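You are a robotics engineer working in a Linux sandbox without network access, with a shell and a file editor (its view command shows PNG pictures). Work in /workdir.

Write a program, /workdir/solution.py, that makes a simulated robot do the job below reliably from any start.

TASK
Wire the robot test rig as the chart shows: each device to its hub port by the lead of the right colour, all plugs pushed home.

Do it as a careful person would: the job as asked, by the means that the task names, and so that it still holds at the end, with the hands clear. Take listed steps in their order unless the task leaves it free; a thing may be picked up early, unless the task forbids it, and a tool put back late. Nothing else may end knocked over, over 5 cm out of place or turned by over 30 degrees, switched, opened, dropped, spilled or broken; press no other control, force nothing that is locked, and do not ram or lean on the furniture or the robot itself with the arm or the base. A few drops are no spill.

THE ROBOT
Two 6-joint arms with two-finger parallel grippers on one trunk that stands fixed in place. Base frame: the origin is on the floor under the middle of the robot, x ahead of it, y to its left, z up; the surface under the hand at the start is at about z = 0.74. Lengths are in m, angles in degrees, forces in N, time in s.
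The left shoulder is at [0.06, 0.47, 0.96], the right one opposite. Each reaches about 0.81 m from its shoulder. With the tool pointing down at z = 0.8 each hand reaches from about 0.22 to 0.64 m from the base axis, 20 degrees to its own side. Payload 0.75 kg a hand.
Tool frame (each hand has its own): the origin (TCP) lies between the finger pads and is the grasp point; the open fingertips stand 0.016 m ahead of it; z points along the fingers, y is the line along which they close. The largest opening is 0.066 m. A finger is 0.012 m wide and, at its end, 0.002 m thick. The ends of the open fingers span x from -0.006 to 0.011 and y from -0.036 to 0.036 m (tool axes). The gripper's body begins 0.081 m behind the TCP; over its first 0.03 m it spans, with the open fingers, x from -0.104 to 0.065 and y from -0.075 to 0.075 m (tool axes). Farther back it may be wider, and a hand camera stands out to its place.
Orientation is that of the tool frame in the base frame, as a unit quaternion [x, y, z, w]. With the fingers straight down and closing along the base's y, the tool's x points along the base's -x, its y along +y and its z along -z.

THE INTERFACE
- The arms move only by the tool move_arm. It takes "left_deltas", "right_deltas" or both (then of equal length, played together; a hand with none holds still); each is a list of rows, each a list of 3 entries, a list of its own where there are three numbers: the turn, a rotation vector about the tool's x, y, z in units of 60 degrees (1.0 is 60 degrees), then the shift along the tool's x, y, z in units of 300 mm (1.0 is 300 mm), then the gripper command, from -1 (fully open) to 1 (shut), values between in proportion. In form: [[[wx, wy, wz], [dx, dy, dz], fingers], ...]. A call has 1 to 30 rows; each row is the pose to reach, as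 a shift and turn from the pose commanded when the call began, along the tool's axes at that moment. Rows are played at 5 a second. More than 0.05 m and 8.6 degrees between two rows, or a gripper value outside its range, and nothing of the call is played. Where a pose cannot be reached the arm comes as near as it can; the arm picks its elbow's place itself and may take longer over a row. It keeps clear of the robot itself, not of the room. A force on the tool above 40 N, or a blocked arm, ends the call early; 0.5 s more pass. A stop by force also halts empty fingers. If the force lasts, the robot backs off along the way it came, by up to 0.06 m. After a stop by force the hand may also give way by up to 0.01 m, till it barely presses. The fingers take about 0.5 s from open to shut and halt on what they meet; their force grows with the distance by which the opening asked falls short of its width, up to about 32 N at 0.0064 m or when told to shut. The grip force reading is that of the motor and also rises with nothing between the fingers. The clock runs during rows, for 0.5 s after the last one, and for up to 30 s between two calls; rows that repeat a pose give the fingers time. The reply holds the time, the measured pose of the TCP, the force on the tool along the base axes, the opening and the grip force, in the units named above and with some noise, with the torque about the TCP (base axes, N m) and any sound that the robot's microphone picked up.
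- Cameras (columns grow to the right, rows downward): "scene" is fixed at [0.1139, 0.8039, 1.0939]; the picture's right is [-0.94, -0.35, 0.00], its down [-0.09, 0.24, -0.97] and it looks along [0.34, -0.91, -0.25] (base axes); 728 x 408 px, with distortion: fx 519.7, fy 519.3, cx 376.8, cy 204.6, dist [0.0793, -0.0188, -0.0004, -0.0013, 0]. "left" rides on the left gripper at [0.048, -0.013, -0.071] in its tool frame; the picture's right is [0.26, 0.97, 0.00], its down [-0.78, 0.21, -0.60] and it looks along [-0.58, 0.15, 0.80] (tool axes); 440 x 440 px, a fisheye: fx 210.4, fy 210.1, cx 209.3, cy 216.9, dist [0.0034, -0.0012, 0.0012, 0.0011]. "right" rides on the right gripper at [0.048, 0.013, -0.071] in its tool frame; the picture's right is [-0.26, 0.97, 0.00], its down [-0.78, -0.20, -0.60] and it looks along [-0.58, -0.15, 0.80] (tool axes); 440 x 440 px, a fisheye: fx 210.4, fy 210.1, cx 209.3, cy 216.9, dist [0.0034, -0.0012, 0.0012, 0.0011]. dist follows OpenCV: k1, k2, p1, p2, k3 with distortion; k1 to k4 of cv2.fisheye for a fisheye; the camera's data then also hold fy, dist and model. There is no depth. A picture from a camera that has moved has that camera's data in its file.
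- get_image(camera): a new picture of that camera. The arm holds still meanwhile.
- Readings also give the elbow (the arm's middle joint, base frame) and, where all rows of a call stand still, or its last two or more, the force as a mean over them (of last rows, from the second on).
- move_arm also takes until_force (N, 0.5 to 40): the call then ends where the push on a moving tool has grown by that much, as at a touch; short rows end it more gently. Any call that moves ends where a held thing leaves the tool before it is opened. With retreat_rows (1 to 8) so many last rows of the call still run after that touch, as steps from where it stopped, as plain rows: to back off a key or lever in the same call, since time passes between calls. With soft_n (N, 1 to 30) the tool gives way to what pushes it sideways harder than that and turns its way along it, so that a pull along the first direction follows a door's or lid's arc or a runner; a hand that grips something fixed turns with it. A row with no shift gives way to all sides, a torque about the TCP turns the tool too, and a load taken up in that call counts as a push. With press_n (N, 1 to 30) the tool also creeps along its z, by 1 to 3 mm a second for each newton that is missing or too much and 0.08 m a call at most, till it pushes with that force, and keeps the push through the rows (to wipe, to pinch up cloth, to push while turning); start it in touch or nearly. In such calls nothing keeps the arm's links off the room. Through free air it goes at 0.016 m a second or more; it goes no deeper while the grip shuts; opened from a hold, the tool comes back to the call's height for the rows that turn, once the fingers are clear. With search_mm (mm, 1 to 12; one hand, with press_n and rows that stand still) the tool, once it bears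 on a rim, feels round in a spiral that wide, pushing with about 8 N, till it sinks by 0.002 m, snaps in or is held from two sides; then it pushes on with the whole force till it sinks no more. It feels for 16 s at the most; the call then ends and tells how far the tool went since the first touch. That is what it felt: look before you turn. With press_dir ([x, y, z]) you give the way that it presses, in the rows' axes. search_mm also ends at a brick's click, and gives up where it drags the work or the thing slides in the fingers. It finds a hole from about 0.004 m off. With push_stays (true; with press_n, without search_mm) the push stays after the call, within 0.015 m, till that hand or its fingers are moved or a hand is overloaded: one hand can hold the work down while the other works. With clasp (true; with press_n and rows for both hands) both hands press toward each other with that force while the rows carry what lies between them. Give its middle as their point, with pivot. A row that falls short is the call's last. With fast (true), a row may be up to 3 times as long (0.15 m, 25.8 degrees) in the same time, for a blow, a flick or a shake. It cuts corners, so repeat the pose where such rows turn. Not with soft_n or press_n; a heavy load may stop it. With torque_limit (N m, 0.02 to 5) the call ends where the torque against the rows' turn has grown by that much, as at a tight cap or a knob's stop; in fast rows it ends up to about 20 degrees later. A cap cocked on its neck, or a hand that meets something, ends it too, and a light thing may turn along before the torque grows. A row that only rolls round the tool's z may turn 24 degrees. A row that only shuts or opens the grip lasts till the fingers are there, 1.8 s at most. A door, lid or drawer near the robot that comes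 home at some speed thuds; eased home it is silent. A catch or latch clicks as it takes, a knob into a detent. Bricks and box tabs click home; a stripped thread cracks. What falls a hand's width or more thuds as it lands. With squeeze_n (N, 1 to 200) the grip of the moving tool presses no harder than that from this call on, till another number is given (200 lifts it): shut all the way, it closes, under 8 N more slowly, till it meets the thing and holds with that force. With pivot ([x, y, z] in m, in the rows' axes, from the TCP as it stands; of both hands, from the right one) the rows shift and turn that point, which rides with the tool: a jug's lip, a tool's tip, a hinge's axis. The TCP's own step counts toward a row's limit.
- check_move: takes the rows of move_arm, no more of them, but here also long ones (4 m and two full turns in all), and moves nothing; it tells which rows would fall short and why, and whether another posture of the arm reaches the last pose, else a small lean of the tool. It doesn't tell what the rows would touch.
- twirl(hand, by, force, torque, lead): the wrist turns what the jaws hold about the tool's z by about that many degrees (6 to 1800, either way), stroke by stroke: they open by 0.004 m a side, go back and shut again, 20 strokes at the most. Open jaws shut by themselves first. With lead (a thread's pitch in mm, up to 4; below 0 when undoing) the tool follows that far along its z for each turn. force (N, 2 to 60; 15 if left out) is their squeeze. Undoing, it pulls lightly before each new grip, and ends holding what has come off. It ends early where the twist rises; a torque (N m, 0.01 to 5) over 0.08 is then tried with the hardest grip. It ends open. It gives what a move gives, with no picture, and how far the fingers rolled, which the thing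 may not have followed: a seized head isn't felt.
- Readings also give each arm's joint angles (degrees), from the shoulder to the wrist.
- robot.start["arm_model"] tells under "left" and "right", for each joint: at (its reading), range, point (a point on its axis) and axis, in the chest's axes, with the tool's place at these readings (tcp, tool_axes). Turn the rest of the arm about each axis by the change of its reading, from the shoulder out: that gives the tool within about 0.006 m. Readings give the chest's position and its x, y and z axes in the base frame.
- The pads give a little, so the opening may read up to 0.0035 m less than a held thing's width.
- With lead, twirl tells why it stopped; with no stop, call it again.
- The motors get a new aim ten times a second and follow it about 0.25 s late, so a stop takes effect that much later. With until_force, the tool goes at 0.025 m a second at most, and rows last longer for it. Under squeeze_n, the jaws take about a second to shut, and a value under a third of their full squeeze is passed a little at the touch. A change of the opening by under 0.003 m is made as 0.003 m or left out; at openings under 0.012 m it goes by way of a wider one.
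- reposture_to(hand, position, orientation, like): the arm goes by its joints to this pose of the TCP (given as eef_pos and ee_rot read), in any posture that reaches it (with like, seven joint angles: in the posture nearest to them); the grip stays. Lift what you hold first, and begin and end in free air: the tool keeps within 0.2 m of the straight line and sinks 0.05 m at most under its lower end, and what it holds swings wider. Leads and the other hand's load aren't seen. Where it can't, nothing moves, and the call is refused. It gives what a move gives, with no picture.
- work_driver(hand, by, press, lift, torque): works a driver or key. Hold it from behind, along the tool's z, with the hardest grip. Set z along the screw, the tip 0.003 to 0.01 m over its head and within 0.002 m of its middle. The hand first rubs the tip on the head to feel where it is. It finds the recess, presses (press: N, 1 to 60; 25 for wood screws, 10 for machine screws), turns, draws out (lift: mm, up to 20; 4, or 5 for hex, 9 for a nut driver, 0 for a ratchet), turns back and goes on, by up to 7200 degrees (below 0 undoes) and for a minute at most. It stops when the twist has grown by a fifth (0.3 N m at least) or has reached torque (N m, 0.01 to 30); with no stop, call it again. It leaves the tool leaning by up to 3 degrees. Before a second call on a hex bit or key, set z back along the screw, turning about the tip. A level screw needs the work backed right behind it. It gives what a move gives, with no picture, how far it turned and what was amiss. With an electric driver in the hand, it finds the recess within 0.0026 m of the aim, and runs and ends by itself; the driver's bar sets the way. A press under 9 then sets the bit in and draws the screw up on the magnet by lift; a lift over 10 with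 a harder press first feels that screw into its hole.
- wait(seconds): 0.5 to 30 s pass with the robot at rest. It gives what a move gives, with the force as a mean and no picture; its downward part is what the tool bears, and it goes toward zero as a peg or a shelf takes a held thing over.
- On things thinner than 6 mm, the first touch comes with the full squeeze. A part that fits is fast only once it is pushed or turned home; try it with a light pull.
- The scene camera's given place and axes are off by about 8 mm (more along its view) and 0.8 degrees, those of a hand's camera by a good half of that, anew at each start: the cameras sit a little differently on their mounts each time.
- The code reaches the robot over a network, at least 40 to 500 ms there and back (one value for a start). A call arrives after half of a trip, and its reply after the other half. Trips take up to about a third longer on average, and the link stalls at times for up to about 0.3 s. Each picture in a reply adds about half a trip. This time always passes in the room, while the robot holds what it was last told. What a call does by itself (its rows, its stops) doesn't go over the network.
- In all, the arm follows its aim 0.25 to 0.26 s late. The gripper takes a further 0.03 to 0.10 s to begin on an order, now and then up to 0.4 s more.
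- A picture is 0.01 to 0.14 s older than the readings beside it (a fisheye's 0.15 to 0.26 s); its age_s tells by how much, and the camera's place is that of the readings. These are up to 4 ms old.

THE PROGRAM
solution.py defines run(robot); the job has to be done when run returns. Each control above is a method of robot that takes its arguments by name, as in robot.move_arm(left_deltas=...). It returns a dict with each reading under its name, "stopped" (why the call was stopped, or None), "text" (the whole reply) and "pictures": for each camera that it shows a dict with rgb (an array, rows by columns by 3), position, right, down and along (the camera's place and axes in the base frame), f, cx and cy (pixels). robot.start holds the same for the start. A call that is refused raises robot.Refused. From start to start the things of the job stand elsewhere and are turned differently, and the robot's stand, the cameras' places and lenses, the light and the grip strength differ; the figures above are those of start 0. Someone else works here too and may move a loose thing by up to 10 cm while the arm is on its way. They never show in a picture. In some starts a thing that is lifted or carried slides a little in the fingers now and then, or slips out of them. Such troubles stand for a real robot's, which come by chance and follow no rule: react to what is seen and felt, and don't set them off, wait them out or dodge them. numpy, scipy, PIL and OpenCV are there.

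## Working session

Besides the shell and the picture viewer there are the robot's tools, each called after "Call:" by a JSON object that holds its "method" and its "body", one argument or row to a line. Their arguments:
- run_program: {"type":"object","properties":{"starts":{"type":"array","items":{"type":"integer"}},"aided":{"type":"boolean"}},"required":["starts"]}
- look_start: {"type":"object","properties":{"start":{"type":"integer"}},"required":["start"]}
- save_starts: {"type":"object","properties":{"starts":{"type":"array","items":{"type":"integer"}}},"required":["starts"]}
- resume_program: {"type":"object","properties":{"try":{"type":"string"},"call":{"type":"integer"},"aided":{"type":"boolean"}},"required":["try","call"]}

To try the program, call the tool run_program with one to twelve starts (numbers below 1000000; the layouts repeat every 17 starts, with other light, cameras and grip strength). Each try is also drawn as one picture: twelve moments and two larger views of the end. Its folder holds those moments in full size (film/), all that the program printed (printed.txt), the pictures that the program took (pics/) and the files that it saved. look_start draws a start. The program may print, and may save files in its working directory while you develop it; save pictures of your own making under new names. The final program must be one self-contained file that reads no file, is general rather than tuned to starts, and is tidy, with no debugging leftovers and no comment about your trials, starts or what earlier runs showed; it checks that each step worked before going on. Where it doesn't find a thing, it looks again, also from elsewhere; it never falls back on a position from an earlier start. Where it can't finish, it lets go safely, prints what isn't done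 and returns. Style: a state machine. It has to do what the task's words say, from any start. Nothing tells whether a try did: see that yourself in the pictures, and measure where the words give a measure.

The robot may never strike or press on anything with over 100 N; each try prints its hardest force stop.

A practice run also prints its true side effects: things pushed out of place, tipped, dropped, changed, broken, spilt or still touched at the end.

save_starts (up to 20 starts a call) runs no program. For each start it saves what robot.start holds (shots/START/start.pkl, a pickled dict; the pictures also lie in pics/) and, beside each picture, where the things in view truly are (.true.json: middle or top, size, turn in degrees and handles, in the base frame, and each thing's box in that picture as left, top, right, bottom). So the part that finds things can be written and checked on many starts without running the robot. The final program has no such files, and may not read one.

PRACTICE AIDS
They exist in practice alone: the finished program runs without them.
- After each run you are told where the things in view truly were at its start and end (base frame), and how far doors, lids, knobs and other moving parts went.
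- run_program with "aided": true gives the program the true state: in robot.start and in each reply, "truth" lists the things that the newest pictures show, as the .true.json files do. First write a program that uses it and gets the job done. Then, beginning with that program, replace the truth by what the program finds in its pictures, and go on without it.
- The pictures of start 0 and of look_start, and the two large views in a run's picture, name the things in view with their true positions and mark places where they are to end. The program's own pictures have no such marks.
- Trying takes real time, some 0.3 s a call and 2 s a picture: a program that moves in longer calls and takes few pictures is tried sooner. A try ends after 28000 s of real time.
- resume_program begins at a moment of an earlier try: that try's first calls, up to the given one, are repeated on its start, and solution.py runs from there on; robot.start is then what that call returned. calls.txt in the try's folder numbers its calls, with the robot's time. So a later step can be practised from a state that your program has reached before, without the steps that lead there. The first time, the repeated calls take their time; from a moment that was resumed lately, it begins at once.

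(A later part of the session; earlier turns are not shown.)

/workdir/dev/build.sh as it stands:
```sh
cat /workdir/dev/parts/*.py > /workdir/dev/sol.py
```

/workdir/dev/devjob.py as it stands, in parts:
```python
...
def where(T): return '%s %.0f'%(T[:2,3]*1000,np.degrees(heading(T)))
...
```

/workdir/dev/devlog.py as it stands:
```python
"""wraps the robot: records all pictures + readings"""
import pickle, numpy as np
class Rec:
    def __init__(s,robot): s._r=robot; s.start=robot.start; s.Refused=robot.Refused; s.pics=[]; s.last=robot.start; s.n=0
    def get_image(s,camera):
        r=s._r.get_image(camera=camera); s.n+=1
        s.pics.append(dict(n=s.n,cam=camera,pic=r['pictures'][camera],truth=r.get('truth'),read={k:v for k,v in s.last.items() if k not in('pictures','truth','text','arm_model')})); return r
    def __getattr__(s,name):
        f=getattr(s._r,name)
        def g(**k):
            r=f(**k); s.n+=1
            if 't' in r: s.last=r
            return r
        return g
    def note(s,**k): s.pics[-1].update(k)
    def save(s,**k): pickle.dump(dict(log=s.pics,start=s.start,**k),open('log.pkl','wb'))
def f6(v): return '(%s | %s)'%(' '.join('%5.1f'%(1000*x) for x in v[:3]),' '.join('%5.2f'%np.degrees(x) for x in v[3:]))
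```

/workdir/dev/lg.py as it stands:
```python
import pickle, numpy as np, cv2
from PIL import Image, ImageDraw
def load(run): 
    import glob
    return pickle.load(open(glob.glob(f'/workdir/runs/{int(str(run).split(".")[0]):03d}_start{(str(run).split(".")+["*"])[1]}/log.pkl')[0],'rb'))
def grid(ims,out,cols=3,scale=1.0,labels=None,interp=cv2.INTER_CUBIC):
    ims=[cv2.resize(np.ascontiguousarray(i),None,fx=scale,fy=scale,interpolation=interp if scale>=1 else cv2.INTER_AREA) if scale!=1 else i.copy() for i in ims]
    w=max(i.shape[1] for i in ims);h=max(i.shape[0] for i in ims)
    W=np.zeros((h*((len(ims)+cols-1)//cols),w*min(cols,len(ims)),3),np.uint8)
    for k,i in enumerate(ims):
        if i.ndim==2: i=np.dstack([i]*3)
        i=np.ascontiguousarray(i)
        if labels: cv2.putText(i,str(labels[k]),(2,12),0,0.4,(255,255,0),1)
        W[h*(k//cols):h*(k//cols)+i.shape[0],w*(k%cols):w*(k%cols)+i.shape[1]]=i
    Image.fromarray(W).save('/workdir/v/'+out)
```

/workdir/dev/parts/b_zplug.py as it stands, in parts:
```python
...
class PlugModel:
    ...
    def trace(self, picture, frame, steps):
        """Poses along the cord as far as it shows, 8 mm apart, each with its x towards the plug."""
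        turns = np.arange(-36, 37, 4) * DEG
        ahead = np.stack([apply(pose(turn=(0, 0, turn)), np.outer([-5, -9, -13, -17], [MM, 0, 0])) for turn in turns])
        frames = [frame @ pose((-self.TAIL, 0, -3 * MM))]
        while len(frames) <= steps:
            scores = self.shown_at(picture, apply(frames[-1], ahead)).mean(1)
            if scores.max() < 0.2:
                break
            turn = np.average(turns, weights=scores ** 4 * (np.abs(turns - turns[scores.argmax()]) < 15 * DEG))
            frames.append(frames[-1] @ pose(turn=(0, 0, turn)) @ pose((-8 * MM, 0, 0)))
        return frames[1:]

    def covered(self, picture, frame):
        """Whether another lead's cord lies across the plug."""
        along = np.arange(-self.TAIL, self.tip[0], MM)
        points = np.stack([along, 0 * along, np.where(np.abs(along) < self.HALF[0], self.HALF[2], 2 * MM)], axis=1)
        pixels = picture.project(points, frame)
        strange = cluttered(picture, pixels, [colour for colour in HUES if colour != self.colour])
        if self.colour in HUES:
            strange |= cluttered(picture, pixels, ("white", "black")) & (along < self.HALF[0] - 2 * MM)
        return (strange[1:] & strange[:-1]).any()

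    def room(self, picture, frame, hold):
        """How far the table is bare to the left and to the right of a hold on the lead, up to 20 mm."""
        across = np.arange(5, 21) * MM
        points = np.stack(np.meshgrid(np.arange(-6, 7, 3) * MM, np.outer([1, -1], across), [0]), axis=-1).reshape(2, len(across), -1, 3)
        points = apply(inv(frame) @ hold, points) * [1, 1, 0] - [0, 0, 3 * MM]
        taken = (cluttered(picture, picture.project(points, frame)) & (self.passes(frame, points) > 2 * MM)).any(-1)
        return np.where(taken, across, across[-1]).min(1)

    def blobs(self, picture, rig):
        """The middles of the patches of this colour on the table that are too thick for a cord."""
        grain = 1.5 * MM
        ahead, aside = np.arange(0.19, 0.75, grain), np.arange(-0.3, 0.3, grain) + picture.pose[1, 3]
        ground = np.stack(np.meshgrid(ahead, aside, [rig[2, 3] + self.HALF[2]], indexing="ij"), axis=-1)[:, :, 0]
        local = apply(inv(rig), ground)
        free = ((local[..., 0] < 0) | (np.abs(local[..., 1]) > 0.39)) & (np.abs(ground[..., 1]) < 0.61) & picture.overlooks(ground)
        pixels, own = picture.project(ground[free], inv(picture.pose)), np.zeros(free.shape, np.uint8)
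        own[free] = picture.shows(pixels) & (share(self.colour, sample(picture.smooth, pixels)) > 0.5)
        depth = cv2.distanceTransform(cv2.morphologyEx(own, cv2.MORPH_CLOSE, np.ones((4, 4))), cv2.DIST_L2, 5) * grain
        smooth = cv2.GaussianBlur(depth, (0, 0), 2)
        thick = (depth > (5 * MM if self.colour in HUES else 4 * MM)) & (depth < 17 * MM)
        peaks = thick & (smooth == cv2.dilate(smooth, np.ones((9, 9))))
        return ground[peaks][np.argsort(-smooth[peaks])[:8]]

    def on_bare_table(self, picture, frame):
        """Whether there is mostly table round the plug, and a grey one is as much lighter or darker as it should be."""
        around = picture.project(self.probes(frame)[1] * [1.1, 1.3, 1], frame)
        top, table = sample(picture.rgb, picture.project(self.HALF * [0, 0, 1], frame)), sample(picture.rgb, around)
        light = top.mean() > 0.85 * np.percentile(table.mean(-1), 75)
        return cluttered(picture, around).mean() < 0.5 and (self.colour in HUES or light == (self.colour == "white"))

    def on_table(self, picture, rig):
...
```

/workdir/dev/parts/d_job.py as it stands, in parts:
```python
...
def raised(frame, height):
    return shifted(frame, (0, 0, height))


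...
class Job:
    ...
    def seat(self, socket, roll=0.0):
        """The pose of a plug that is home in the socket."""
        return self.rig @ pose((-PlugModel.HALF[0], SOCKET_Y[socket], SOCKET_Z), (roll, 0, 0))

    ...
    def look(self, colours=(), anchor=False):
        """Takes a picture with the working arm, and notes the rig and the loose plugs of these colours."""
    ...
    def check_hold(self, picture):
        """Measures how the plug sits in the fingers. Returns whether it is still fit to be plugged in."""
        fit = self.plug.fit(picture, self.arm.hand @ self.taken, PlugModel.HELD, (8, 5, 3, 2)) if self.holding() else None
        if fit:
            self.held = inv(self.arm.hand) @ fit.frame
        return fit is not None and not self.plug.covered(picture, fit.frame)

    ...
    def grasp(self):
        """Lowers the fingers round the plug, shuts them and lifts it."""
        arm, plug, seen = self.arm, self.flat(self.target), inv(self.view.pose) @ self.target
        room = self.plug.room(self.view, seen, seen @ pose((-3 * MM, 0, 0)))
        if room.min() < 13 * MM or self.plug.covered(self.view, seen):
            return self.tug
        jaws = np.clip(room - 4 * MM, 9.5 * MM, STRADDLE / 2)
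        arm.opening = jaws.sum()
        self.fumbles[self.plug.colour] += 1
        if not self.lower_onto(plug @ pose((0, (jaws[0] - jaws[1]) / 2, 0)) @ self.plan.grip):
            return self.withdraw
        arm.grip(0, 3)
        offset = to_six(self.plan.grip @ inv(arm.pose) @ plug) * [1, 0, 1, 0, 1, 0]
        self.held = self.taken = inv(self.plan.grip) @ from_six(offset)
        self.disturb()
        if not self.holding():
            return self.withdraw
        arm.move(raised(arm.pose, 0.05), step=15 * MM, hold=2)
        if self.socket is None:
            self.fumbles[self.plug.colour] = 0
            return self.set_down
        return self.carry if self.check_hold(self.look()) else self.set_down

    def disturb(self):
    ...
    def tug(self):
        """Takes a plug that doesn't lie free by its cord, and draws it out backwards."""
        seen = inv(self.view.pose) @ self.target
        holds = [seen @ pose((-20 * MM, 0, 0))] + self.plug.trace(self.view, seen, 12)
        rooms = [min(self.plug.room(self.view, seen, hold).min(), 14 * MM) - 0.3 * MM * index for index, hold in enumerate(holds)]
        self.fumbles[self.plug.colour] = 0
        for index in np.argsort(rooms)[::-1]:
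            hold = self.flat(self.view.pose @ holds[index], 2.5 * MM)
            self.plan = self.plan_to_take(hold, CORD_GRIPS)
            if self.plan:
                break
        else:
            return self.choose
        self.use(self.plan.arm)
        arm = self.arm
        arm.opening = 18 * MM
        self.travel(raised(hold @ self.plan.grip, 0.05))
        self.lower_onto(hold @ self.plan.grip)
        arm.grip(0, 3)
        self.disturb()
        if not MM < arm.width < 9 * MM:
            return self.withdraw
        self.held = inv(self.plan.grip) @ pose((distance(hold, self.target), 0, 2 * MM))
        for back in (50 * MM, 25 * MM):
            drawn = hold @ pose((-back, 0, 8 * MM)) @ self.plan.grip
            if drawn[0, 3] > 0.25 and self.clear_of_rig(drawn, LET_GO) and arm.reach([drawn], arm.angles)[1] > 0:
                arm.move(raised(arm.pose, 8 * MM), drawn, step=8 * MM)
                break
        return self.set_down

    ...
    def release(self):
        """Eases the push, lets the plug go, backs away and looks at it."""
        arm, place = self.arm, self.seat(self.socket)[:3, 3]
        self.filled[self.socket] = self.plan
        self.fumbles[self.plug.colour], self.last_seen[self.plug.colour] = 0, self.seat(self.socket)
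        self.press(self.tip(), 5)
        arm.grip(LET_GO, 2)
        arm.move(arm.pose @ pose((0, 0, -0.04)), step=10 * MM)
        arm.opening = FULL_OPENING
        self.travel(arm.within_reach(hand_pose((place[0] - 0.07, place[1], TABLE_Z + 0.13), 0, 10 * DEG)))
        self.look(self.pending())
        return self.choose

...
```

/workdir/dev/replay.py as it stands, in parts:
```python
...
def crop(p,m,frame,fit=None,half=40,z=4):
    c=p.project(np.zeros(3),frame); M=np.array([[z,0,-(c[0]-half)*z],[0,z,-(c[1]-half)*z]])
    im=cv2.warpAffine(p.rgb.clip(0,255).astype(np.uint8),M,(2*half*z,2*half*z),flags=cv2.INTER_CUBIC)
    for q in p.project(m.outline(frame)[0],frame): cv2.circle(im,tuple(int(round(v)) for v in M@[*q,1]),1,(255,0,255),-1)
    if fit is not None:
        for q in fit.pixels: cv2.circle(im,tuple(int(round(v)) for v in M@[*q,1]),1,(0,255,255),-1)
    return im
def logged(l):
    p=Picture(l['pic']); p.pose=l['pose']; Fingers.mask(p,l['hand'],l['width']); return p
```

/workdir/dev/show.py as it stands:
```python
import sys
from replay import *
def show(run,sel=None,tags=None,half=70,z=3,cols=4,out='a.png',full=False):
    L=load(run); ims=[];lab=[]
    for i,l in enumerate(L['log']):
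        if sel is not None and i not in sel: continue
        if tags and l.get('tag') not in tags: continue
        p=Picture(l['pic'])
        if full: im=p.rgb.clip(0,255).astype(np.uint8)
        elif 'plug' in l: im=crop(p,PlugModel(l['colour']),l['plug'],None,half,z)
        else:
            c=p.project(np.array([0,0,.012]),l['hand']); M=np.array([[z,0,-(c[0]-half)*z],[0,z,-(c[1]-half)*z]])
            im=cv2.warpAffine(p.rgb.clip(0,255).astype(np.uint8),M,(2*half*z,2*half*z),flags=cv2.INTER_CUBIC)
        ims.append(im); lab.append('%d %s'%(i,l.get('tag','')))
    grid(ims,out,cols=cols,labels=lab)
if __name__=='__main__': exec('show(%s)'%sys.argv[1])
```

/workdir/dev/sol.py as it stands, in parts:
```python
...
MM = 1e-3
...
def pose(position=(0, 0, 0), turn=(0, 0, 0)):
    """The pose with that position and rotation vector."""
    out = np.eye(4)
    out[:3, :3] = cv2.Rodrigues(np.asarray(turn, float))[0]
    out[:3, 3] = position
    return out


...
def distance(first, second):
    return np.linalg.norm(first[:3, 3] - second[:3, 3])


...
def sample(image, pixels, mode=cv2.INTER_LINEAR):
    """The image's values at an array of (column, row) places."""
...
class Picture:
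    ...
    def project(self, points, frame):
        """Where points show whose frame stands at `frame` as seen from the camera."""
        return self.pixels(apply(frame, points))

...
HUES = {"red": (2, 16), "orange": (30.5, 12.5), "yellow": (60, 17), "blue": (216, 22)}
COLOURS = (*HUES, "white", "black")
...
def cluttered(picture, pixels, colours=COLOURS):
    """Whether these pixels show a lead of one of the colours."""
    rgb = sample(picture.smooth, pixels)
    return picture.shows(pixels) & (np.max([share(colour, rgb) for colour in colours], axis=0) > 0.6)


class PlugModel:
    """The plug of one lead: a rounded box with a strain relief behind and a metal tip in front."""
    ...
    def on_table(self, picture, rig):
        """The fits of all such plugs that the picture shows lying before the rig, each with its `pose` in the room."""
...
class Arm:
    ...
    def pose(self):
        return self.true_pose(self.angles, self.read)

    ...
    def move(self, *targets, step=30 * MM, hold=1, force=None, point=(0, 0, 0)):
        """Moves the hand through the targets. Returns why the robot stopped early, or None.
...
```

View /workdir/v/a.png

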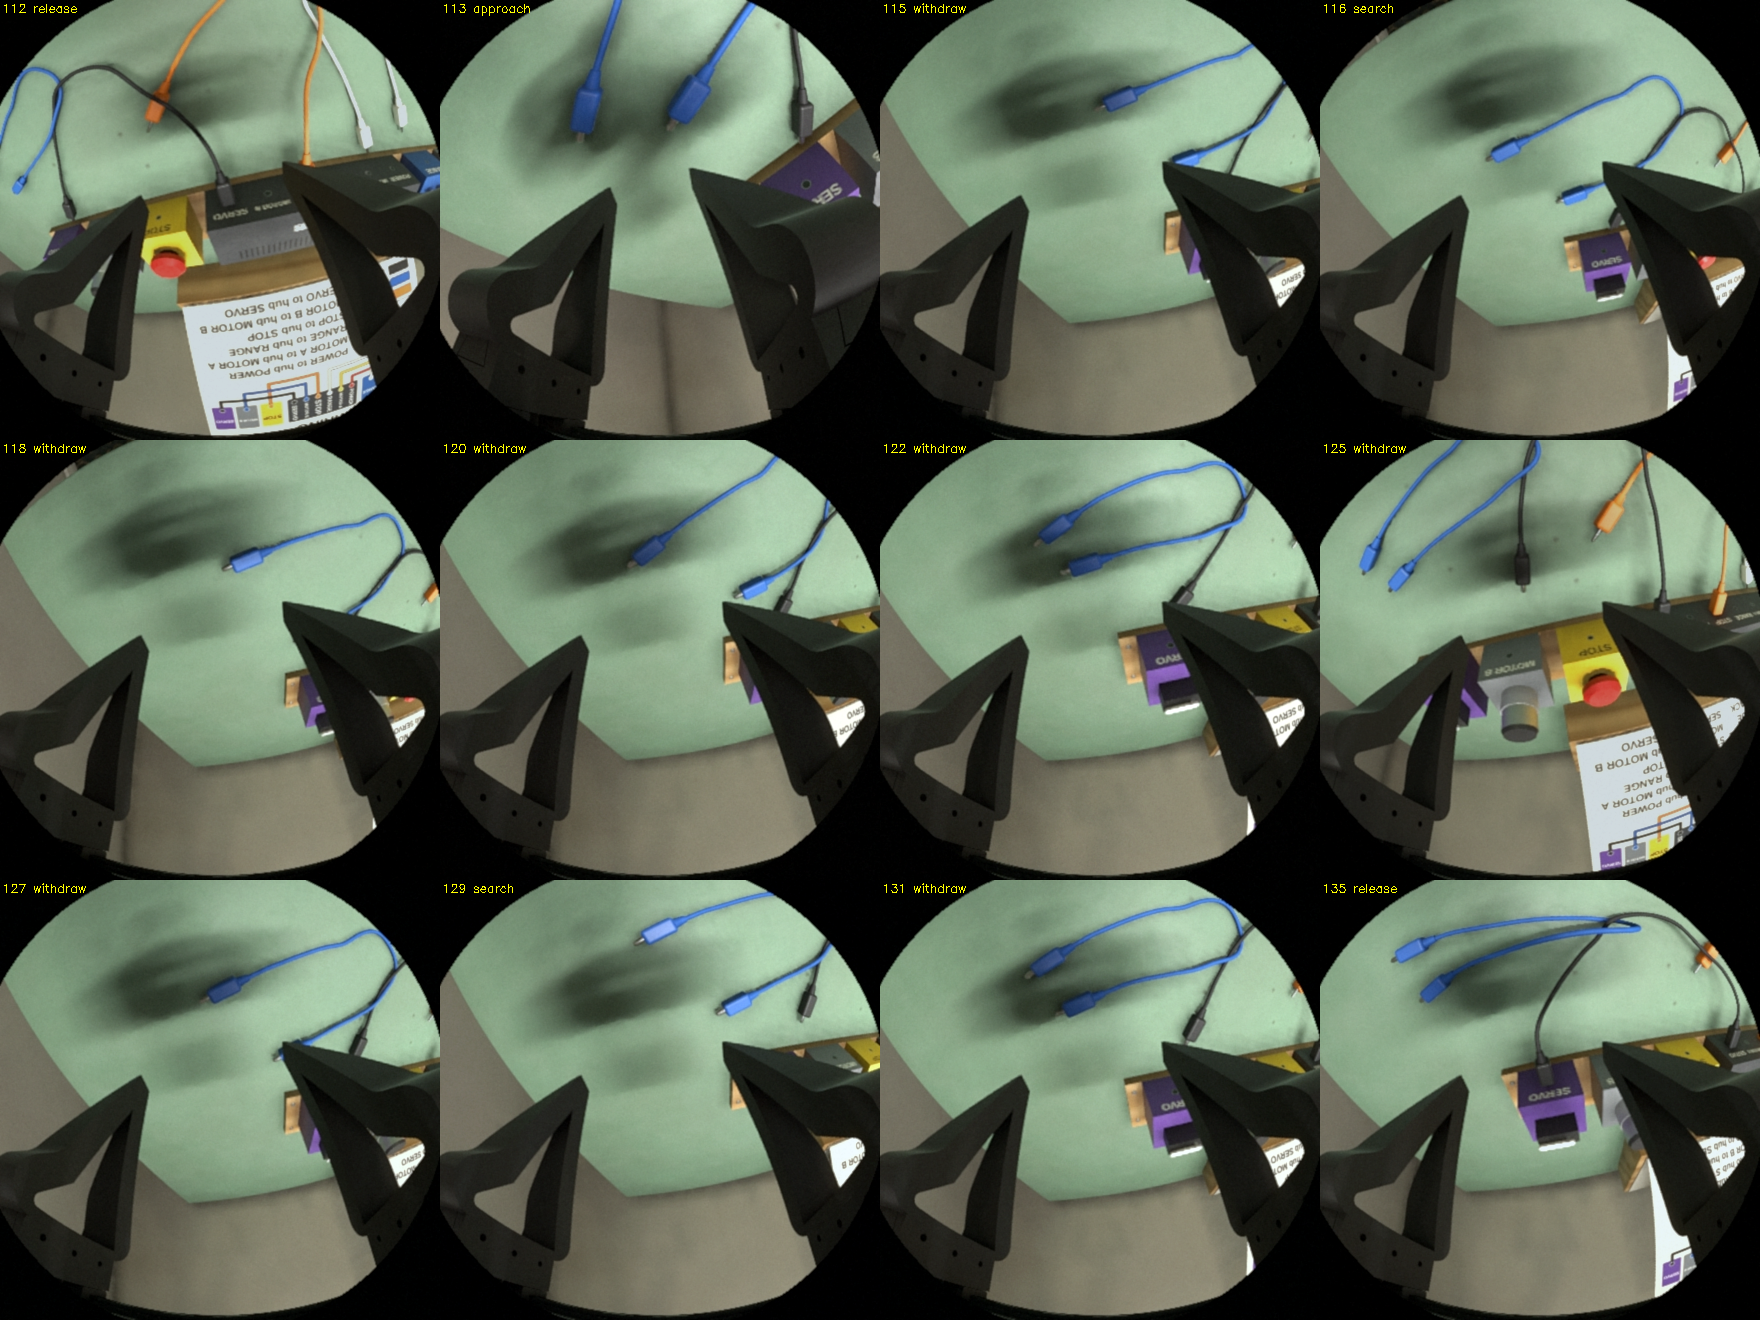

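```bash
cd /workdir/dev; cat > t_cov.py <<'EOF'
import sys
from replay import *
def covered(self,picture,frame):
    along=np.arange(-self.TAIL,self.HALF[0]-MM,MM)
    points=np.stack([along,0*along,np.where(np.abs(along)<self.HALF[0],self.HALF[2],3*MM)],axis=1)
    pixels=picture.project(points,frame); rgb=sample(picture.smooth,pixels)
    out={}
    for c in COLOURS:
        if c==self.colour: continue
        s=cluttered(picture,pixels,[c])
        if (s[1:]&s[:-1]).any(): out[c]=(along[s]*1000).round().astype(int).tolist()
    return out
ims=[];lab=[];n=0
for run in sys.argv[1:]:
    L=load(run)
    for i,l in enumerate(L['log']):
        if l.get('tag') not in('approach','grasp','carry'): continue
        p=logged(l); m=PlugModel(l['colour'])
        if 'plug' in l: fr=l['plug']
        else:
            fs=[f for f in m.on_table(p,l['rig']) if distance(f.pose,l['target'])<0.03]
            if not fs: continue
            fr=fs[0].frame
        n+=1
        o=covered(m,p,fr)
        if m.colour not in HUES: o={c:v for c,v in o.items() if c in HUES}
        if o: print(run,i,l['tag'],m.colour,o); ims.append(crop(p,m,fr,None,50,2)); lab.append('%s %d %s'%(run,i,list(o)))
print(n); grid(ims,'a.png',cols=7,labels=lab)
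EOF
python t_cov.py 17.2 17.3 16.2 16.3 16.4 16.6 15 | cut -c1-150
```

```text
17.3 191 grasp blue {'black': [11, 12]}
16.2 44 approach red {'orange': [-2, -1, 0, 1, 6, 7, 8, 9], 'yellow': [3, 4]}
16.2 45 grasp red {'orange': [-7, -6, -5, 2, 3], 'yellow': [-4, -3, -2, -1, 0]}
16.2 46 carry red {'orange': [-12, -11, -4, -3, 12], 'yellow': [-10, -9, -8, -7, -6]}
16.3 50 approach red {'orange': [-25, -21, -20], 'yellow': [-24, -23, -22]}
16.3 51 approach red {'orange': [-25, -21, -20], 'yellow': [-24, -23, -22]}
16.3 52 grasp red {'orange': [-23, -22], 'yellow': [-25, -24]}
16.3 55 approach orange {'black': [-25, -24, -23, -22]}
16.4 60 grasp red {'orange': [-5, -4, -3, 5, 6], 'yellow': [-2, -1, 0, 1, 2, 3]}
16.6 56 approach red {'orange': [-4, -3, -2, -1, 0, 1], 'white': [4, 5, 6, 7, 8, 9, 10, 11, 12]}
16.6 61 approach red {'orange': [11, 12]}
16.6 62 grasp red {'orange': [3, 4], 'white': [5, 6, 7, 8, 9, 10, 11, 12], 'black': [5, 6, 7]}
16.6 63 carry red {'orange': [-4, -3, -2, -1, 0, 1, 2, 3, 4, 5], 'white': [10, 11, 12]}
15 29 grasp yellow {'orange': [-13, -12, -11]}
15 34 carry yellow {'orange': [-13, -12, -11]}
15 62 approach black {'blue': [-7, -6, -5, -4, -3, -2, -1, 0]}
15 64 approach black {'blue': [-8, -7, -6, -5, -4, -3, -2, -1, 0]}
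403
```

View /workdir/v/a.png

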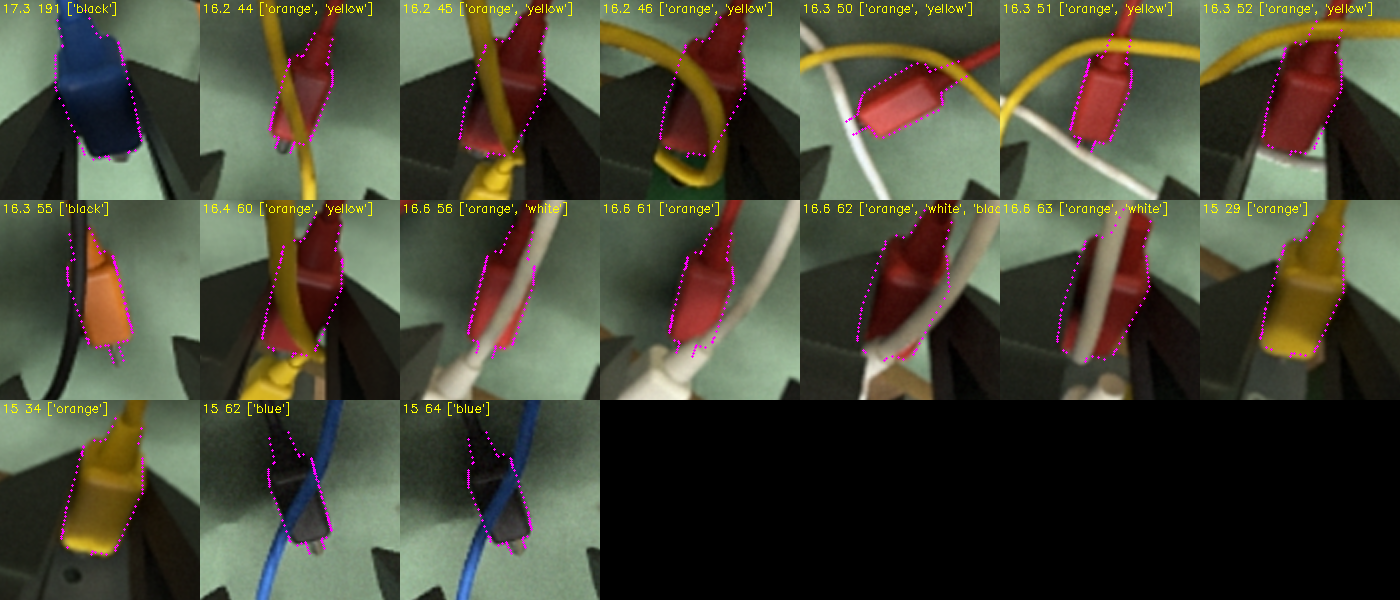

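```bash
cd /workdir/dev; python - <<'EOF'
p='parts/b_zplug.py'; s=open(p).read()
a=s.index('    def covered(self'); b=s.index('    def room(self')
s=s[:a]+'''    def covered(self, picture, frame):
        """Whether another lead's cord lies across the plug's body."""
        top = np.linspace(self.HALF * [-0.8, 0, 1], self.HALF * [0.8, 0, 1], 21)
        others = [colour for colour in (COLOURS if self.colour in HUES else HUES) if colour != self.colour]
        return cluttered(picture, picture.project(top, frame), others).sum() >= 4

'''+s[b:]
s=s.replace('''        return frames[1:]

    def covered''','''        return frames[1:]

    def covered''')
open(p,'w').write(s)
p='parts/d_job.py'; s=open(p).read()
s=s.replace('''        arm.move(raised(arm.pose, 0.05), step=15 * MM, hold=2)
        if self.socket is None:
            self.fumbles[self.plug.colour] = 0
            return self.set_down
        return self.carry if self.check_hold(self.look()) else self.set_down
''','''        self.fumbles[self.plug.colour] = 0
        arm.move(raised(arm.pose, 0.05), step=15 * MM, hold=2)
        return self.carry if self.socket is not None and self.check_hold(self.look()) else self.set_down
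''')
s=s.replace('holds = [seen @ pose((-20 * MM, 0, 0))] +','holds = [seen @ pose((-26 * MM, 0, 0))] +')
s=s.replace("if not MM < arm.width < 9 * MM:","if not MM < arm.width < 14.5 * MM:")
s=s.replace("        self.fumbles[self.plug.colour], self.last_seen[self.plug.colour] = 0, self.seat(self.socket)\n","        self.last_seen[self.plug.colour] = self.seat(self.socket)\n")
open(p,'w').write(s)
EOF
sh build.sh; cd /workdir/runs/017_start3;  grep -v '^      tip' states.txt | cut -c1-170 | grep -v 'hold True\|room \[20. 20.\] covered False\|^withdraw\|^carry\|^release\|snap\|^push\|^enter' | grep -v 'orange -> 3\|sock 3\|white -> 2\|sock 2' | cut -c1-100 | head -230
```

```text
survey [c0-44 p0-19] [532.8  50.8 739.4]{'red': ['[379.  213.6] -11', '[389.4 275.5] -11'], 'yellow'
choose [c44-44 p20-19] blue -> None lane 445 at [ 510.8 -324.1] 20
approach [c44-46 p20-20] right pitch 15 roll 0 cost 1 at [ 510.1 -323.9] 21 sock None
      room [20. 20.] covered True
grasp [c46-46 p21-20] width 35.8
tug [c46-53 p21-20] width 6.4
set_down [c53-55 p21-20] at [ 438.8 -400.2] -13
choose [c59-59 p22-21] blue -> None lane 390 at [ 487.3 -266.4] 14
approach [c59-61 p22-22] right pitch 15 roll 0 cost 1 at [ 487.  -266.3] 15 sock None
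grasp [c61-67 p23-22] width 13.1
set_down [c67-69 p23-22] at [ 444.1 -346.4] -19
choose [c73-73 p24-23] black -> None lane 285 at [ 441.7 -167.7] -13
approach [c73-75 p24-24] right pitch 15 roll 0 cost 1 at [ 441.2 -168.8] -16 sock None
grasp [c75-81 p25-24] width 13.1
set_down [c81-83 p25-24] at [ 437.7 -244.8] -35
choose [c87-87 p26-25] black -> None lane 230 at [ 463.7 -123. ] -17
approach [c87-89 p26-26] right pitch 15 roll 0 cost 1 at [ 464.3 -123.9] -17 sock None
      room [20. 20.] covered True
grasp [c89-89 p27-26] width 35.8
tug [c89-95 p27-26] width 11.8
choose [c99-99 p28-27] black -> None lane 230 at [ 464.4 -124.6] -16
approach [c99-101 p28-28] right pitch 15 roll 0 cost 1 at [ 464.7 -125. ] -16 sock None
      room [20. 20.] covered True
grasp [c101-101 p29-28] width 35.8
tug [c101-108 p29-28] width 6.4
set_down [c108-110 p29-28] at [ 421.2 -189.3] -35
choose [c114-114 p30-29] yellow -> None lane 445 at [442.6 416.8] -20
approach [c114-119 p30-31] left pitch 10 roll 0 cost 6 at [441.9 408. ] -21 sock None
grasp [c119-125 p32-31] width 13.1
set_down [c125-127 p32-31] at [445.8 499. ] 13
choose [c131-131 p33-32] yellow -> None lane 390 at [419.  349.8] -23
approach [c131-133 p33-33] left pitch 10 roll 0 cost 6 at [418.9 350.5] -23 sock None
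grasp [c133-139 p34-33] width 13.1
set_down [c139-141 p34-33] at [413.2 446.8] 14
choose [c145-145 p35-34] red -> None lane 285 at [389.4 275.5] -11
approach [c145-149 p35-36] left pitch 15 roll 0 cost 1 at [386.5 266.3] -10 sock None
grasp [c149-155 p37-36] width 12.8
set_down [c155-157 p37-36] at [383.7 344.1] 18
choose [c161-161 p38-37] red -> None lane 230 at [375.5 205.5] -12
approach [c161-163 p38-38] left pitch 15 roll 0 cost 1 at [376.  205.8] -15 sock None
grasp [c163-169 p39-38] width 13.1
set_down [c169-171 p39-38] at [372.4 290.6] 16
    hold False (  0.1   0.0   0.7 |  0.00  0.15  0.00) -> ( -0.7   0.3   0.9 |  0.05  0.14  0.17) 13
grasp [c177-184 p41-41] width 13.1
set_down [c184-186 p42-41] at [427.5 128.6] 35
grasp [c192-199 p44-44] width 13.1
choose [c214-214 p47-46] white -> 8 lane -inf at [494.4  70.3] -29
approach [c214-216 p47-47] left pitch 20 roll 0 cost 4 at [494.1  70.6] -29 sock 8
grasp [c216-223 p48-48] width 13.1
choose [c239-239 p51-50] red -> 6 lane -inf at [370.3 291.9] 16
approach [c239-241 p51-51] left pitch 15 roll 0 cost 1 at [371.9 291.9] 16 sock 6
grasp [c241-248 p52-52] width 13.1
choose [c263-263 p55-54] red -> 0 lane -inf at [387.7 341.3] 68
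approach [c263-265 p55-55] left pitch 15 roll 0 cost 1 at [387.8 340.9] 69 sock 0
    hold False (  0.0   0.0   0.5 |  0.00 -0.25  0.00) -> ( -0.7   0.3   0.3 | -0.00 -0.31  0.31) 13
grasp [c265-272 p56-56] width 13.1
set_down [c272-274 p57-56] at [360.3 374.3] 35
choose [c278-278 p58-57] red -> 0 lane -inf at [421.8 355.1] 63
approach [c278-280 p58-58] left pitch 15 roll 0 cost 1 at [420.8 355.3] 63 sock 0
    hold False (  0.9   0.0   0.3 |  0.00  0.06  0.00) -> (  0.3   0.2  -0.1 | -0.02  0.21  0.20) 13
grasp [c280-287 p59-59] width 13.1
set_down [c287-289 p60-59] at [389.4 387.3] 35
choose [c293-293 p61-60] red -> 0 lane -inf at [430.  355.8] 61
approach [c293-295 p61-61] left pitch 15 roll 0 cost 1 at [429.1 356.7] 61 sock 0
tug [c295-301 p62-61] width 11.2
choose [c305-305 p63-62] red -> 0 lane -inf at [431.2 357.1] 59
approach [c305-307 p63-63] left pitch 15 roll 0 cost 1 at [431.1 357.5] 59 sock 0
    hold False (  0.6   0.0   0.3 |  0.00 -0.17  0.00) -> ( -0.1   0.0  -0.0 |  0.07 -0.19  0.16) 13
grasp [c307-314 p64-64] width 13.1
set_down [c314-316 p65-64] at [406.6 392.7] 35
choose [c320-320 p66-65] red -> 0 lane -inf at [438.4 361. ] 60
approach [c320-322 p66-66] left pitch 15 roll 0 cost 1 at [438.2 362.3] 59 sock 0
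    hold False ( -0.3   0.0   0.7 |  0.00 -0.16  0.00) -> ( -0.8   0.4   0.7 |  0.03 -0.14 -0.16) 13
grasp [c322-329 p67-67] width 13.1
set_down [c329-331 p68-67] at [413.9 397. ] 35
choose [c335-335 p69-68] red -> 0 lane -inf at [421.  385.6] 68
approach [c335-337 p69-69] left pitch 15 roll 0 cost 1 at [420.6 386.7] 68 sock 0
tug [c337-344 p70-69] width 6.4
set_down [c344-346 p70-69] at [366.  363.6] 36
choose [c350-350 p71-70] red -> 0 lane -inf at [356.9 369.8] 83
approach [c350-352 p71-71] left pitch 15 roll 0 cost 1 at [356.4 370.8] 82 sock 0
grasp [c352-359 p72-72] width 13.1
choose [c374-374 p75-74] yellow -> 7 lane -inf at [414.4 448.5] 12
approach [c374-376 p75-75] left pitch 10 roll 0 cost 6 at [414.3 447.8] 12 sock 7
grasp [c376-383 p76-76] width 13.1
choose [c398-398 p79-78] yellow -> 1 lane -inf at [437.8 499.7] 3
approach [c398-400 p79-79] left pitch 10 roll 0 cost 6 at [437.8 499.7] 3 sock 1
choose [c400-400 p80-79] 
search [c400-404 p80-81] yellow
choose [c404-404 p82-81] yellow -> 1 lane -inf at [395.9 307.3] 64
approach [c404-406 p82-82] left pitch 15 roll 0 cost 1 at [396. 309.] 62 sock 1
      room [20. 10.] covered False
grasp [c406-406 p83-82] width 35.8
    ! 412 stopped in row 1 (left hand): the force on the tool passed its limit a None [0.  0.8 2.3]
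tug [c406-412 p83-82] width 13.1
choose [c416-416 p84-83] yellow -> 1 lane -inf at [393.8 309.1] 68
approach [c416-418 p84-84] left pitch 15 roll 0 cost 1 at [393.8 309.1] 68 sock 1
tug [c418-425 p85-84] width 2.6
set_down [c425-427 p85-84] at [336.6 285.1] 35
choose [c431-431 p86-85] yellow -> 1 lane -inf at [316.  295.1] 79
approach [c431-433 p86-86] left pitch 15 roll 0 cost 1 at [314.8 295.5] 79 sock 1
grasp [c433-440 p87-87] width 13.1
    hold False ( -3.3   0.0  -1.8 |  0.00  0.68  0.00) -> ( -3.5  -0.1  -2.1 | -0.16  0.86  0.30) 13
grasp [c457-464 p91-91] width 13.1
set_down [c464-466 p92-91] at [456.7 -88.3] 18
grasp [c472-479 p94-94] width 13.1
    hold False ( -1.1  -0.3  -0.6 | -0.06  0.08  0.07) -> ( -1.1  -0.3  -0.6 | -0.06  0.06  0.08) 13
set_down [c481-483 p96-95] at [ 444.7 -129.9] 3
choose [c487-487 p97-96] orange -> 9 lane -inf at [423.3  -1.2] 37
approach [c487-489 p97-97] right pitch 20 roll 30 cost 43 at [422.1  -1.4] 38 sock 9
tug [c489-495 p98-97] width 12.8
choose [c499-499 p99-98] orange -> 9 lane -inf at [422.   -1.5] 35
approach [c499-501 p99-99] right pitch 20 roll 30 cost 43 at [421.5  -1.8] 35 sock 9
grasp [c501-508 p100-100] width 13.1
grasp [c525-532 p104-104] width 13.1
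    hold False ( -1.2   0.0   0.2 | -0.06  0.23  0.55) -> ( -1.0  -0.0   0.0 | -0.11  0.20  0.41) 12
set_down [c534-536 p106-105] at [454.7 -88.1] -7
choose [c540-540 p107-106] black -> None lane 285 at [ 391.1 -192. ] -57
approach [c540-542 p107-107] right pitch 15 roll 0 cost 1 at [ 391.3 -193.8] -54 sock None
grasp [c542-548 p108-107] width 13.1
set_down [c548-550 p108-107] at [ 389.5 -243.6] -35
choose [c554-554 p109-108] black -> None lane 230 at [ 437.9 -167.1] -66
approach [c554-556 p109-109] right pitch 15 roll 0 cost 1 at [ 438.1 -167.2] -66 sock None
grasp [c556-562 p110-109] width 12.8
set_down [c562-564 p110-109] at [ 412.8 -196.1] -35
      off [ 7.7 -6.1 36.5] [ -2. -27. 163.  10.  35. -29.]
      off [ 7.7 -5.7 35.8] [ -2. -27. 163.  10.  35. -30.]
approach [c568-572 p111-111] left pitch 10 roll 0 cost 14 at [209.1 462.4] -26 sock None
choose [c572-572 p112-111] 
      off [-0.5  2.4 23.2] [ -6.  -8. 133.   4.  45.  -6.]
search [c572-589 p112-119] orange
choose [c589-589 p120-119] 
search [c589-609 p120-129] orange
      room [20. 20.] covered True
grasp [c612-612 p131-130] width 35.8
tug [c612-619 p131-130] width 6.4
set_down [c619-621 p131-130] at [ 444.6 -129.6] -35
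      room [20. 20.] covered True
grasp [c627-627 p133-132] width 35.8
tug [c627-633 p133-132] width 11.2
grasp [c639-646 p135-135] width 13.1
    hold False ( -0.4  -0.3   1.2 |  0.04 -0.38 -0.70) -> ( -0.1  -0.1   1.6 |  0.00 -0.06 -0.34) 13
set_down [c648-650 p137-136] at [456.9 -87.6] -27
choose [c654-654 p138-137] black -> None lane 285 at [ 365.  -183.3] -68
approach [c654-656 p138-138] right pitch 15 roll 0 cost 1 at [ 365.2 -185. ] -68 sock None
grasp [c656-662 p139-138] width 13.1
set_down [c662-664 p139-138] at [ 366.4 -244.8] -35
      room [20. 20.] covered True
grasp [c672-672 p142-141] width 35.8
tug [c672-678 p142-141] width 11.2
      room [20. 20.] covered True
grasp [c684-684 p144-143] width 35.8
tug [c684-690 p144-143] width 12.2
      room [20. 20.] covered True
grasp [c696-696 p146-145] width 35.8
tug [c696-702 p146-145] width 11.2
      room [20. 20.] covered True
grasp [c708-708 p148-147] width 35.8
tug [c708-714 p148-147] width 11.2
      room [20. 20.] covered True
grasp [c720-720 p150-149] width 35.8
tug [c720-726 p150-149] width 11.8
      room [20. 20.] covered True
grasp [c732-732 p152-151] width 35.8
tug [c732-738 p152-151] width 11.8
      room [20. 20.] covered True
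grasp [c744-744 p154-153] width 35.8
tug [c744-751 p154-153] width 5.8
set_down [c751-753 p154-153] at [444.8 -57.1] 10
choose [c757-757 p155-154] black -> None lane 285 at [ 361.  -212.1] -72
approach [c757-759 p155-155] right pitch 15 roll 0 cost 1 at [ 361.9 -213.2] -73 sock None
grasp [c759-765 p156-155] width 12.8
set_down [c765-767 p156-155] at [ 335.9 -244.2] -35
choose [c771-771 p157-156] black -> None lane 230 at [ 417.9 -170.3] -72
approach [c771-775 p157-158] right pitch 15 roll 0 cost 1 at [ 438.2 -188.5] -66 sock None
grasp [c775-781 p159-158] width 13.1
set_down [c781-783 p159-158] at [ 420.5 -219.6] -35
choose [c787-787 p160-159] 
search [c787-789 p160-160] orange
      room [20. 20.] covered True
grasp [c791-791 p162-161] width 35.8
tug [c791-798 p162-161] width 6.1
set_down [c798-800 p162-161] at [454.5 -58.1] -6
grasp [c806-813 p164-164] width 12.8
    hold False ( -0.4  -0.1  -0.6 | -0.04  0.10  0.09) -> ( -0.2  -0.0  -0.6 | -0.11  0.23  0.45) 12
set_down [c815-817 p166-165] at [ 454.6 -106.8] -26
      room [20. 20.] covered True
grasp [c823-823 p168-167] width 35.5
tug [c823-829 p168-167] width 11.5
grasp [c835-842 p170-170] width 13.1
    hold False ( -0.2  -0.1  -1.6 | -0.12 -0.02  0.38) -> ( -0.3  -0.0  -1.4 | -0.17 -0.15  0.41) 13
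set_down [c844-846 p172-171] at [ 437.7 -136.3] -35
choose [c850-850 p173-172] black -> 11 lane -inf at [ 424.  -182.3] -56
approach [c850-852 p173-173] right pitch 20 roll 5 cost 11 at [ 424.3 -183.1] -55 sock 11
grasp [c852-859 p174-174] width 12.8
set_down [c873-875 p176-175] at [442.8 -51.1] 0
choose [c879-879 p177-176] black -> 5 lane -inf at [ 337.  -200.2] -92
approach [c879-883 p177-178] right pitch 15 roll 0 cost 1 at [ 325.1 -194.9] -102 sock 5
grasp [c883-890 p179-179] width 13.1
choose [c906-906 p182-181] black -> 11 lane -inf at [ 473.  -104.1] 80
approach [c906-908 p182-182] right pitch 20 roll 5 cost 12 at [ 471.5 -104.7] 79 sock 11
grasp [c908-915 p183-183] width 13.1
choose [c930-930 p186-185] blue -> 10 lane -inf at [ 443.4 -346.4] -22
approach [c930-932 p186-186] right pitch 25 roll 15 cost 25 at [ 442.8 -347.3] -22 sock 10
grasp [c932-939 p187-187] width 13.1
choose [c954-954 p190-189] blue -> 4 lane -inf at [ 403.6 -173.9] -57
approach [c954-956 p190-190] right pitch 15 roll 0 cost 1 at [ 404.3 -175.2] -59 sock 4
grasp [c956-963 p191-191] width 12.8
choose [c979-979 p194-193] 
inspect [c979-992 p194-199] [0, 1, 2, 4, 5, 6, 7, 8, 9, 10, 11] doubted []
choose [c992-992 p200-199] 
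finish [c992-993 p200-199] 
report [c993-993 p200-199] 
```

```bash
cd /workdir/runs; grep -n -A14 'carry \[c676' 017_start2/states.txt | cut -c1-140;  grep -n -A16 'carry \[c859' 017_start3/states.txt | cut -c1-140; cd ../dev; python show.py "'17.3',[82,83,84,85,111,112],full=True,cols=3"
```

```text
304:carry [c676-678 p138-138] 
305-enter [c678-682 p139-138] [3.1 0.7 1.2]
306-      tip [4.8 0.8 1.1] [-13.5  -3.4   4.8] 13.0
307-      tip [5.3 0.8 1. ] [-25.   -9.7   3.4] 13.0
308-      tip [5.7 0.7 0.4] [-24.5  -4.8   3.2] 13.0
309-      tip [6.3 0.8 0.5] [-28.8  -6.5   4.4] 13.0
310-      tip [6.4 0.9 0.4] [-32.8  -9.8   3.3] 13.0
311-      tip [6.9 1.  0.3] [-36.6 -11.5   5.1] 13.0
312-      tip [-25.6  -1.   -2.1] [ 6.2  6.8 -1.3] 13.0
313-push [c682-689 p139-138] 
314-set_down [c689-691 p139-138] at [401.6 -51.7] 35
315-withdraw [c691-695 p139-139] 
316-choose [c695-695 p140-139] blue -> 4 lane -inf at [ 427.8 -230.5] -24
317-approach [c695-697 p140-140] right pitch 15 roll 0 cost 1 at [ 428.3 -230. ] -26 sock 4
318-      room [20. 20.] covered False
391:carry [c859-861 p175-175] 
392-enter [c861-866 p176-175] [ 2.6 -1.4  4.5]
393-      tip [ 2.7 -1.6  4.7] [-11.3  -0.7  -6. ] 12.8
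394-      tip [ 2.7 -1.6  4.8] [-15.1  -0.5  -6.6] 12.8
395-      tip [ 3.2 -1.6  5. ] [-15.8   3.4  -6.2] 12.8
396-      tip [ 3.4 -1.8  5. ] [-20.9   2.7  -4.3] 12.8
397-      tip [ 3.5 -1.8  5.2] [-26.   -2.2  -5.7] 12.8
398-      tip [ 3.8 -2.   5.3] [-27.1  -2.1  -3.9] 12.8
399-      tip [-23.9  -2.4   3.2] [ 6.   5.6 -2.2] 12.8
400-push [c866-873 p176-175] 
401-set_down [c873-875 p176-175] at [442.8 -51.1] 0
402-withdraw [c875-879 p176-176] 
403-choose [c879-879 p177-176] black -> 5 lane -inf at [ 337.  -200.2] -92
404-approach [c879-883 p177-178] right pitch 15 roll 0 cost 1 at [ 325.1 -194.9] -102 sock 5
405-      room [20. 20.] covered False
406-    hold True ( -0.1   0.0   0.7 |  0.00  0.15  0.00) -> ( -0.9   0.3   0.3 | -0.05  0.12  0.26) 13.1
407-grasp [c883-890 p179-179] width 13.1
```

View /workdir/v/a.png

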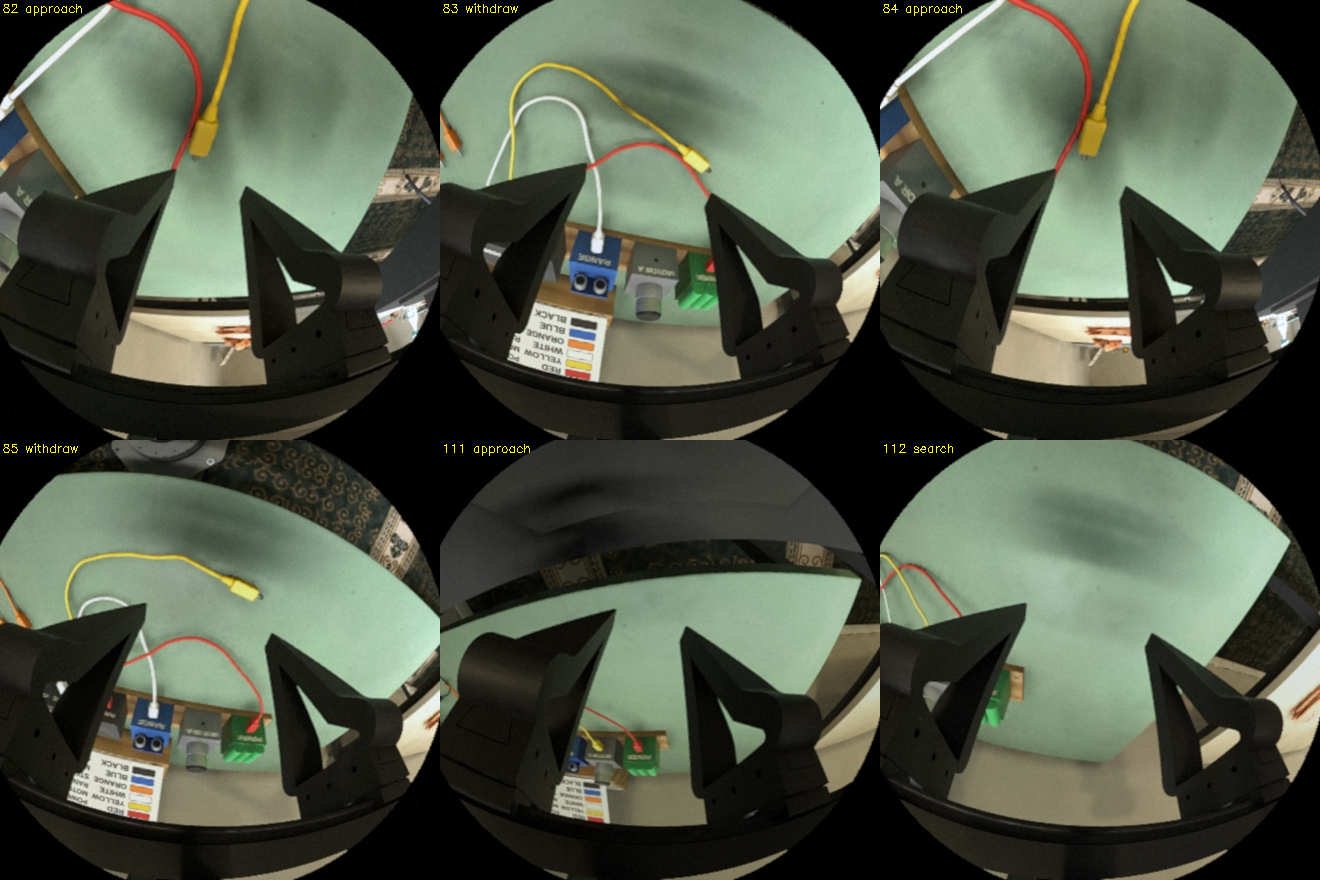

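```bash
cd /workdir/dev; python - <<'EOF'
p='parts/b_zplug.py'; s=open(p).read()
s=s.replace("np.arange(0.19, 0.75, grain)","np.arange(0.22, 0.75, grain)")
s=s.replace('''        return cluttered(picture, around).mean() < 0.5 and (self.colour in HUES or light == (self.colour == "white"))
''','''        green = table[:, 1] > 1.06 * table[:, [0, 2]].max(-1)
        return green.mean() > 0.3 and cluttered(picture, around).mean() < 0.5 and (self.colour in HUES or light == (self.colour == "white"))
''')
open(p,'w').write(s)
EOF
sh build.sh; cat t_plug.py; cat t_plug2.py
```

```text
from replay import *
import sys,time
from multiprocessing import Pool
P={c:PlugModel(c) for c in COL}
def one(run):
    L=load(run); out=[]
    for i,l in enumerate(L['log']):
        if l.get('tag') not in('survey','approach','release','withdraw','search') or 'pose' not in l: continue
        p=logged(l); T=truth_plugs(l['truth'])
        for c in COL:
            t=time.time(); F=P[c].on_table(p,l['rig']); t=time.time()-t
            seats=[apply(inv(p.pose)@l['rig'],(-.013,SOCKET_Y[k],SOCKET_Z)) for k in l['filled']]
            F=[f for f in F if all(np.linalg.norm(np.cross(unit(f.frame[:3,3]),q))>.01 for q in seats)]
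            tt=[x for x in T if x[0]==c]; used=set()
            for f in F:
                d=[np.linalg.norm(f.pose[:2,3]-x[1][:2]) for x in tt]
                k=int(np.argmin(d)) if d and min(d)<0.015 else None
                if k is not None: used.add(k)
                out.append(dict(run=run,i=i,tag=l['tag'],c=c,kind='hit' if k is not None else 'extra',pos=f.pose[:2,3]*1000,h=np.degrees(heading(f.pose)),dh=k is not None and np.degrees(wrap(heading(f.pose)-tt[k][2])),like=f.likeness,ol=f.outlined,shown=f.shown,q=f.quality,t=t,frame=f.frame))
            for k,x in enumerate(tt):
                fr=inv(p.pose)@pose(x[1],(0,0,x[2]))
                if k not in used and x[1][2]<0.755 and p.overlooks(x[1]+[0,0,0]) and p.shows(p.project(P[c].probes(fr)[0],fr)).all(): out.append(dict(run=run,i=i,tag=l['tag'],c=c,kind='miss',pos=x[1][:2]*1000,frame=fr))
    return out
if __name__=='__main__':
    R=sum(Pool(2).map(one,sys.argv[1:]),[]); pickle.dump(R,open('/tmp/tp.pkl','wb'))
    for c in COL:
        r=[x for x in R if x['c']==c]; h=[x for x in r if x['kind']=='hit']
        print(c,{k:sum(x['kind']==k for x in r) for k in('hit','extra','miss')},'bad heading',sum(10<abs(x['dh'])<170 for x in h),'flip',sum(abs(x['dh'])>=170 for x in h),'like',np.percentile([x['like'] for x in r if 'like' in x],[5,50]).round(2))

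        for k,rr in(('good',[x for x in h if abs(x['dh'])<10]),('bad',[x for x in r if x['kind']=='extra' or x['kind']=='hit' and abs(x['dh'])>=10])):
            if rr: print('    ',k,len(rr),'ol',np.percentile([x['ol'] for x in rr],[0,3,10,50,90,100]).round(2),'shown',np.percentile([x['shown'] for x in rr],[3,10,50]).round(2))
from replay import *
import sys
R=pickle.load(open('/tmp/tp.pkl','rb')); sel=[x for x in R if eval(sys.argv[1])][:int(sys.argv[2]) if len(sys.argv)>2 else 40]
LL={}; ims=[];lab=[]
for x in sel:
    L=LL.setdefault(x['run'],None) or load(x['run']); LL[x['run']]=L
    p=logged(L['log'][x['i']]); ims.append(crop(p,PlugModel(x['c']),x['frame'],None,40,2)); lab.append('%s/%d %s %s %.2f'%(x['run'],x['i'],x['c'][:2],x['kind'][0],x.get('ol',0)))
grid(ims,'a.png',cols=8,labels=lab); print(len(sel))
```

```bash
cd /workdir/dev; time python t_plug.py 17.2 17.3; python t_plug2.py "x['kind']=='miss' or (x['kind']=='extra' and x['c']!='black')" 64
```

```text
red {'hit': 102, 'extra': 0, 'miss': 0} bad heading 0 flip 0 like [0.77 0.94]
     good 102 ol [0.52 0.63 0.71 0.84 0.95 1.18] shown [0.91 1.   1.  ]
yellow {'hit': 89, 'extra': 0, 'miss': 4} bad heading 1 flip 0 like [0.66 0.81]
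     good 88 ol [0.48 0.55 0.64 0.75 0.87 0.95] shown [0.82 1.   1.  ]
     bad 1 ol [0.63 0.63 0.63 0.63 0.63 0.63] shown [1. 1. 1.]
white {'hit': 106, 'extra': 0, 'miss': 0} bad heading 1 flip 0 like [0.58 0.74]
     good 105 ol [0.53 0.58 0.62 0.78 0.92 1.24] shown [0.88 1.   1.  ]
     bad 1 ol [0.52 0.52 0.52 0.52 0.52 0.52] shown [1. 1. 1.]
orange {'hit': 161, 'extra': 1, 'miss': 2} bad heading 0 flip 0 like [0.6  0.93]
     good 161 ol [0.49 0.59 0.65 0.83 0.93 0.97] shown [0.97 1.   1.  ]
     bad 1 ol [0.81 0.81 0.81 0.81 0.81 0.81] shown [0.77 0.77 0.77]
blue {'hit': 136, 'extra': 1, 'miss': 0} bad heading 4 flip 0 like [0.85 0.95]
     good 132 ol [0.41 0.63 0.69 0.83 0.9  0.99] shown [0.99 1.   1.  ]
     bad 5 ol [0.6  0.63 0.7  0.86 0.91 0.91] shown [1. 1. 1.]
black {'hit': 0, 'extra': 218, 'miss': 0} bad heading 0 flip 0 like [0.92 0.98]
     bad 218 ol [0.52 0.66 0.71 0.91 0.98 1.25] shown [0.86 1.   1.  ]
8
real	2m49.273s
user	5m11.759s
sys	0m6.069s
```

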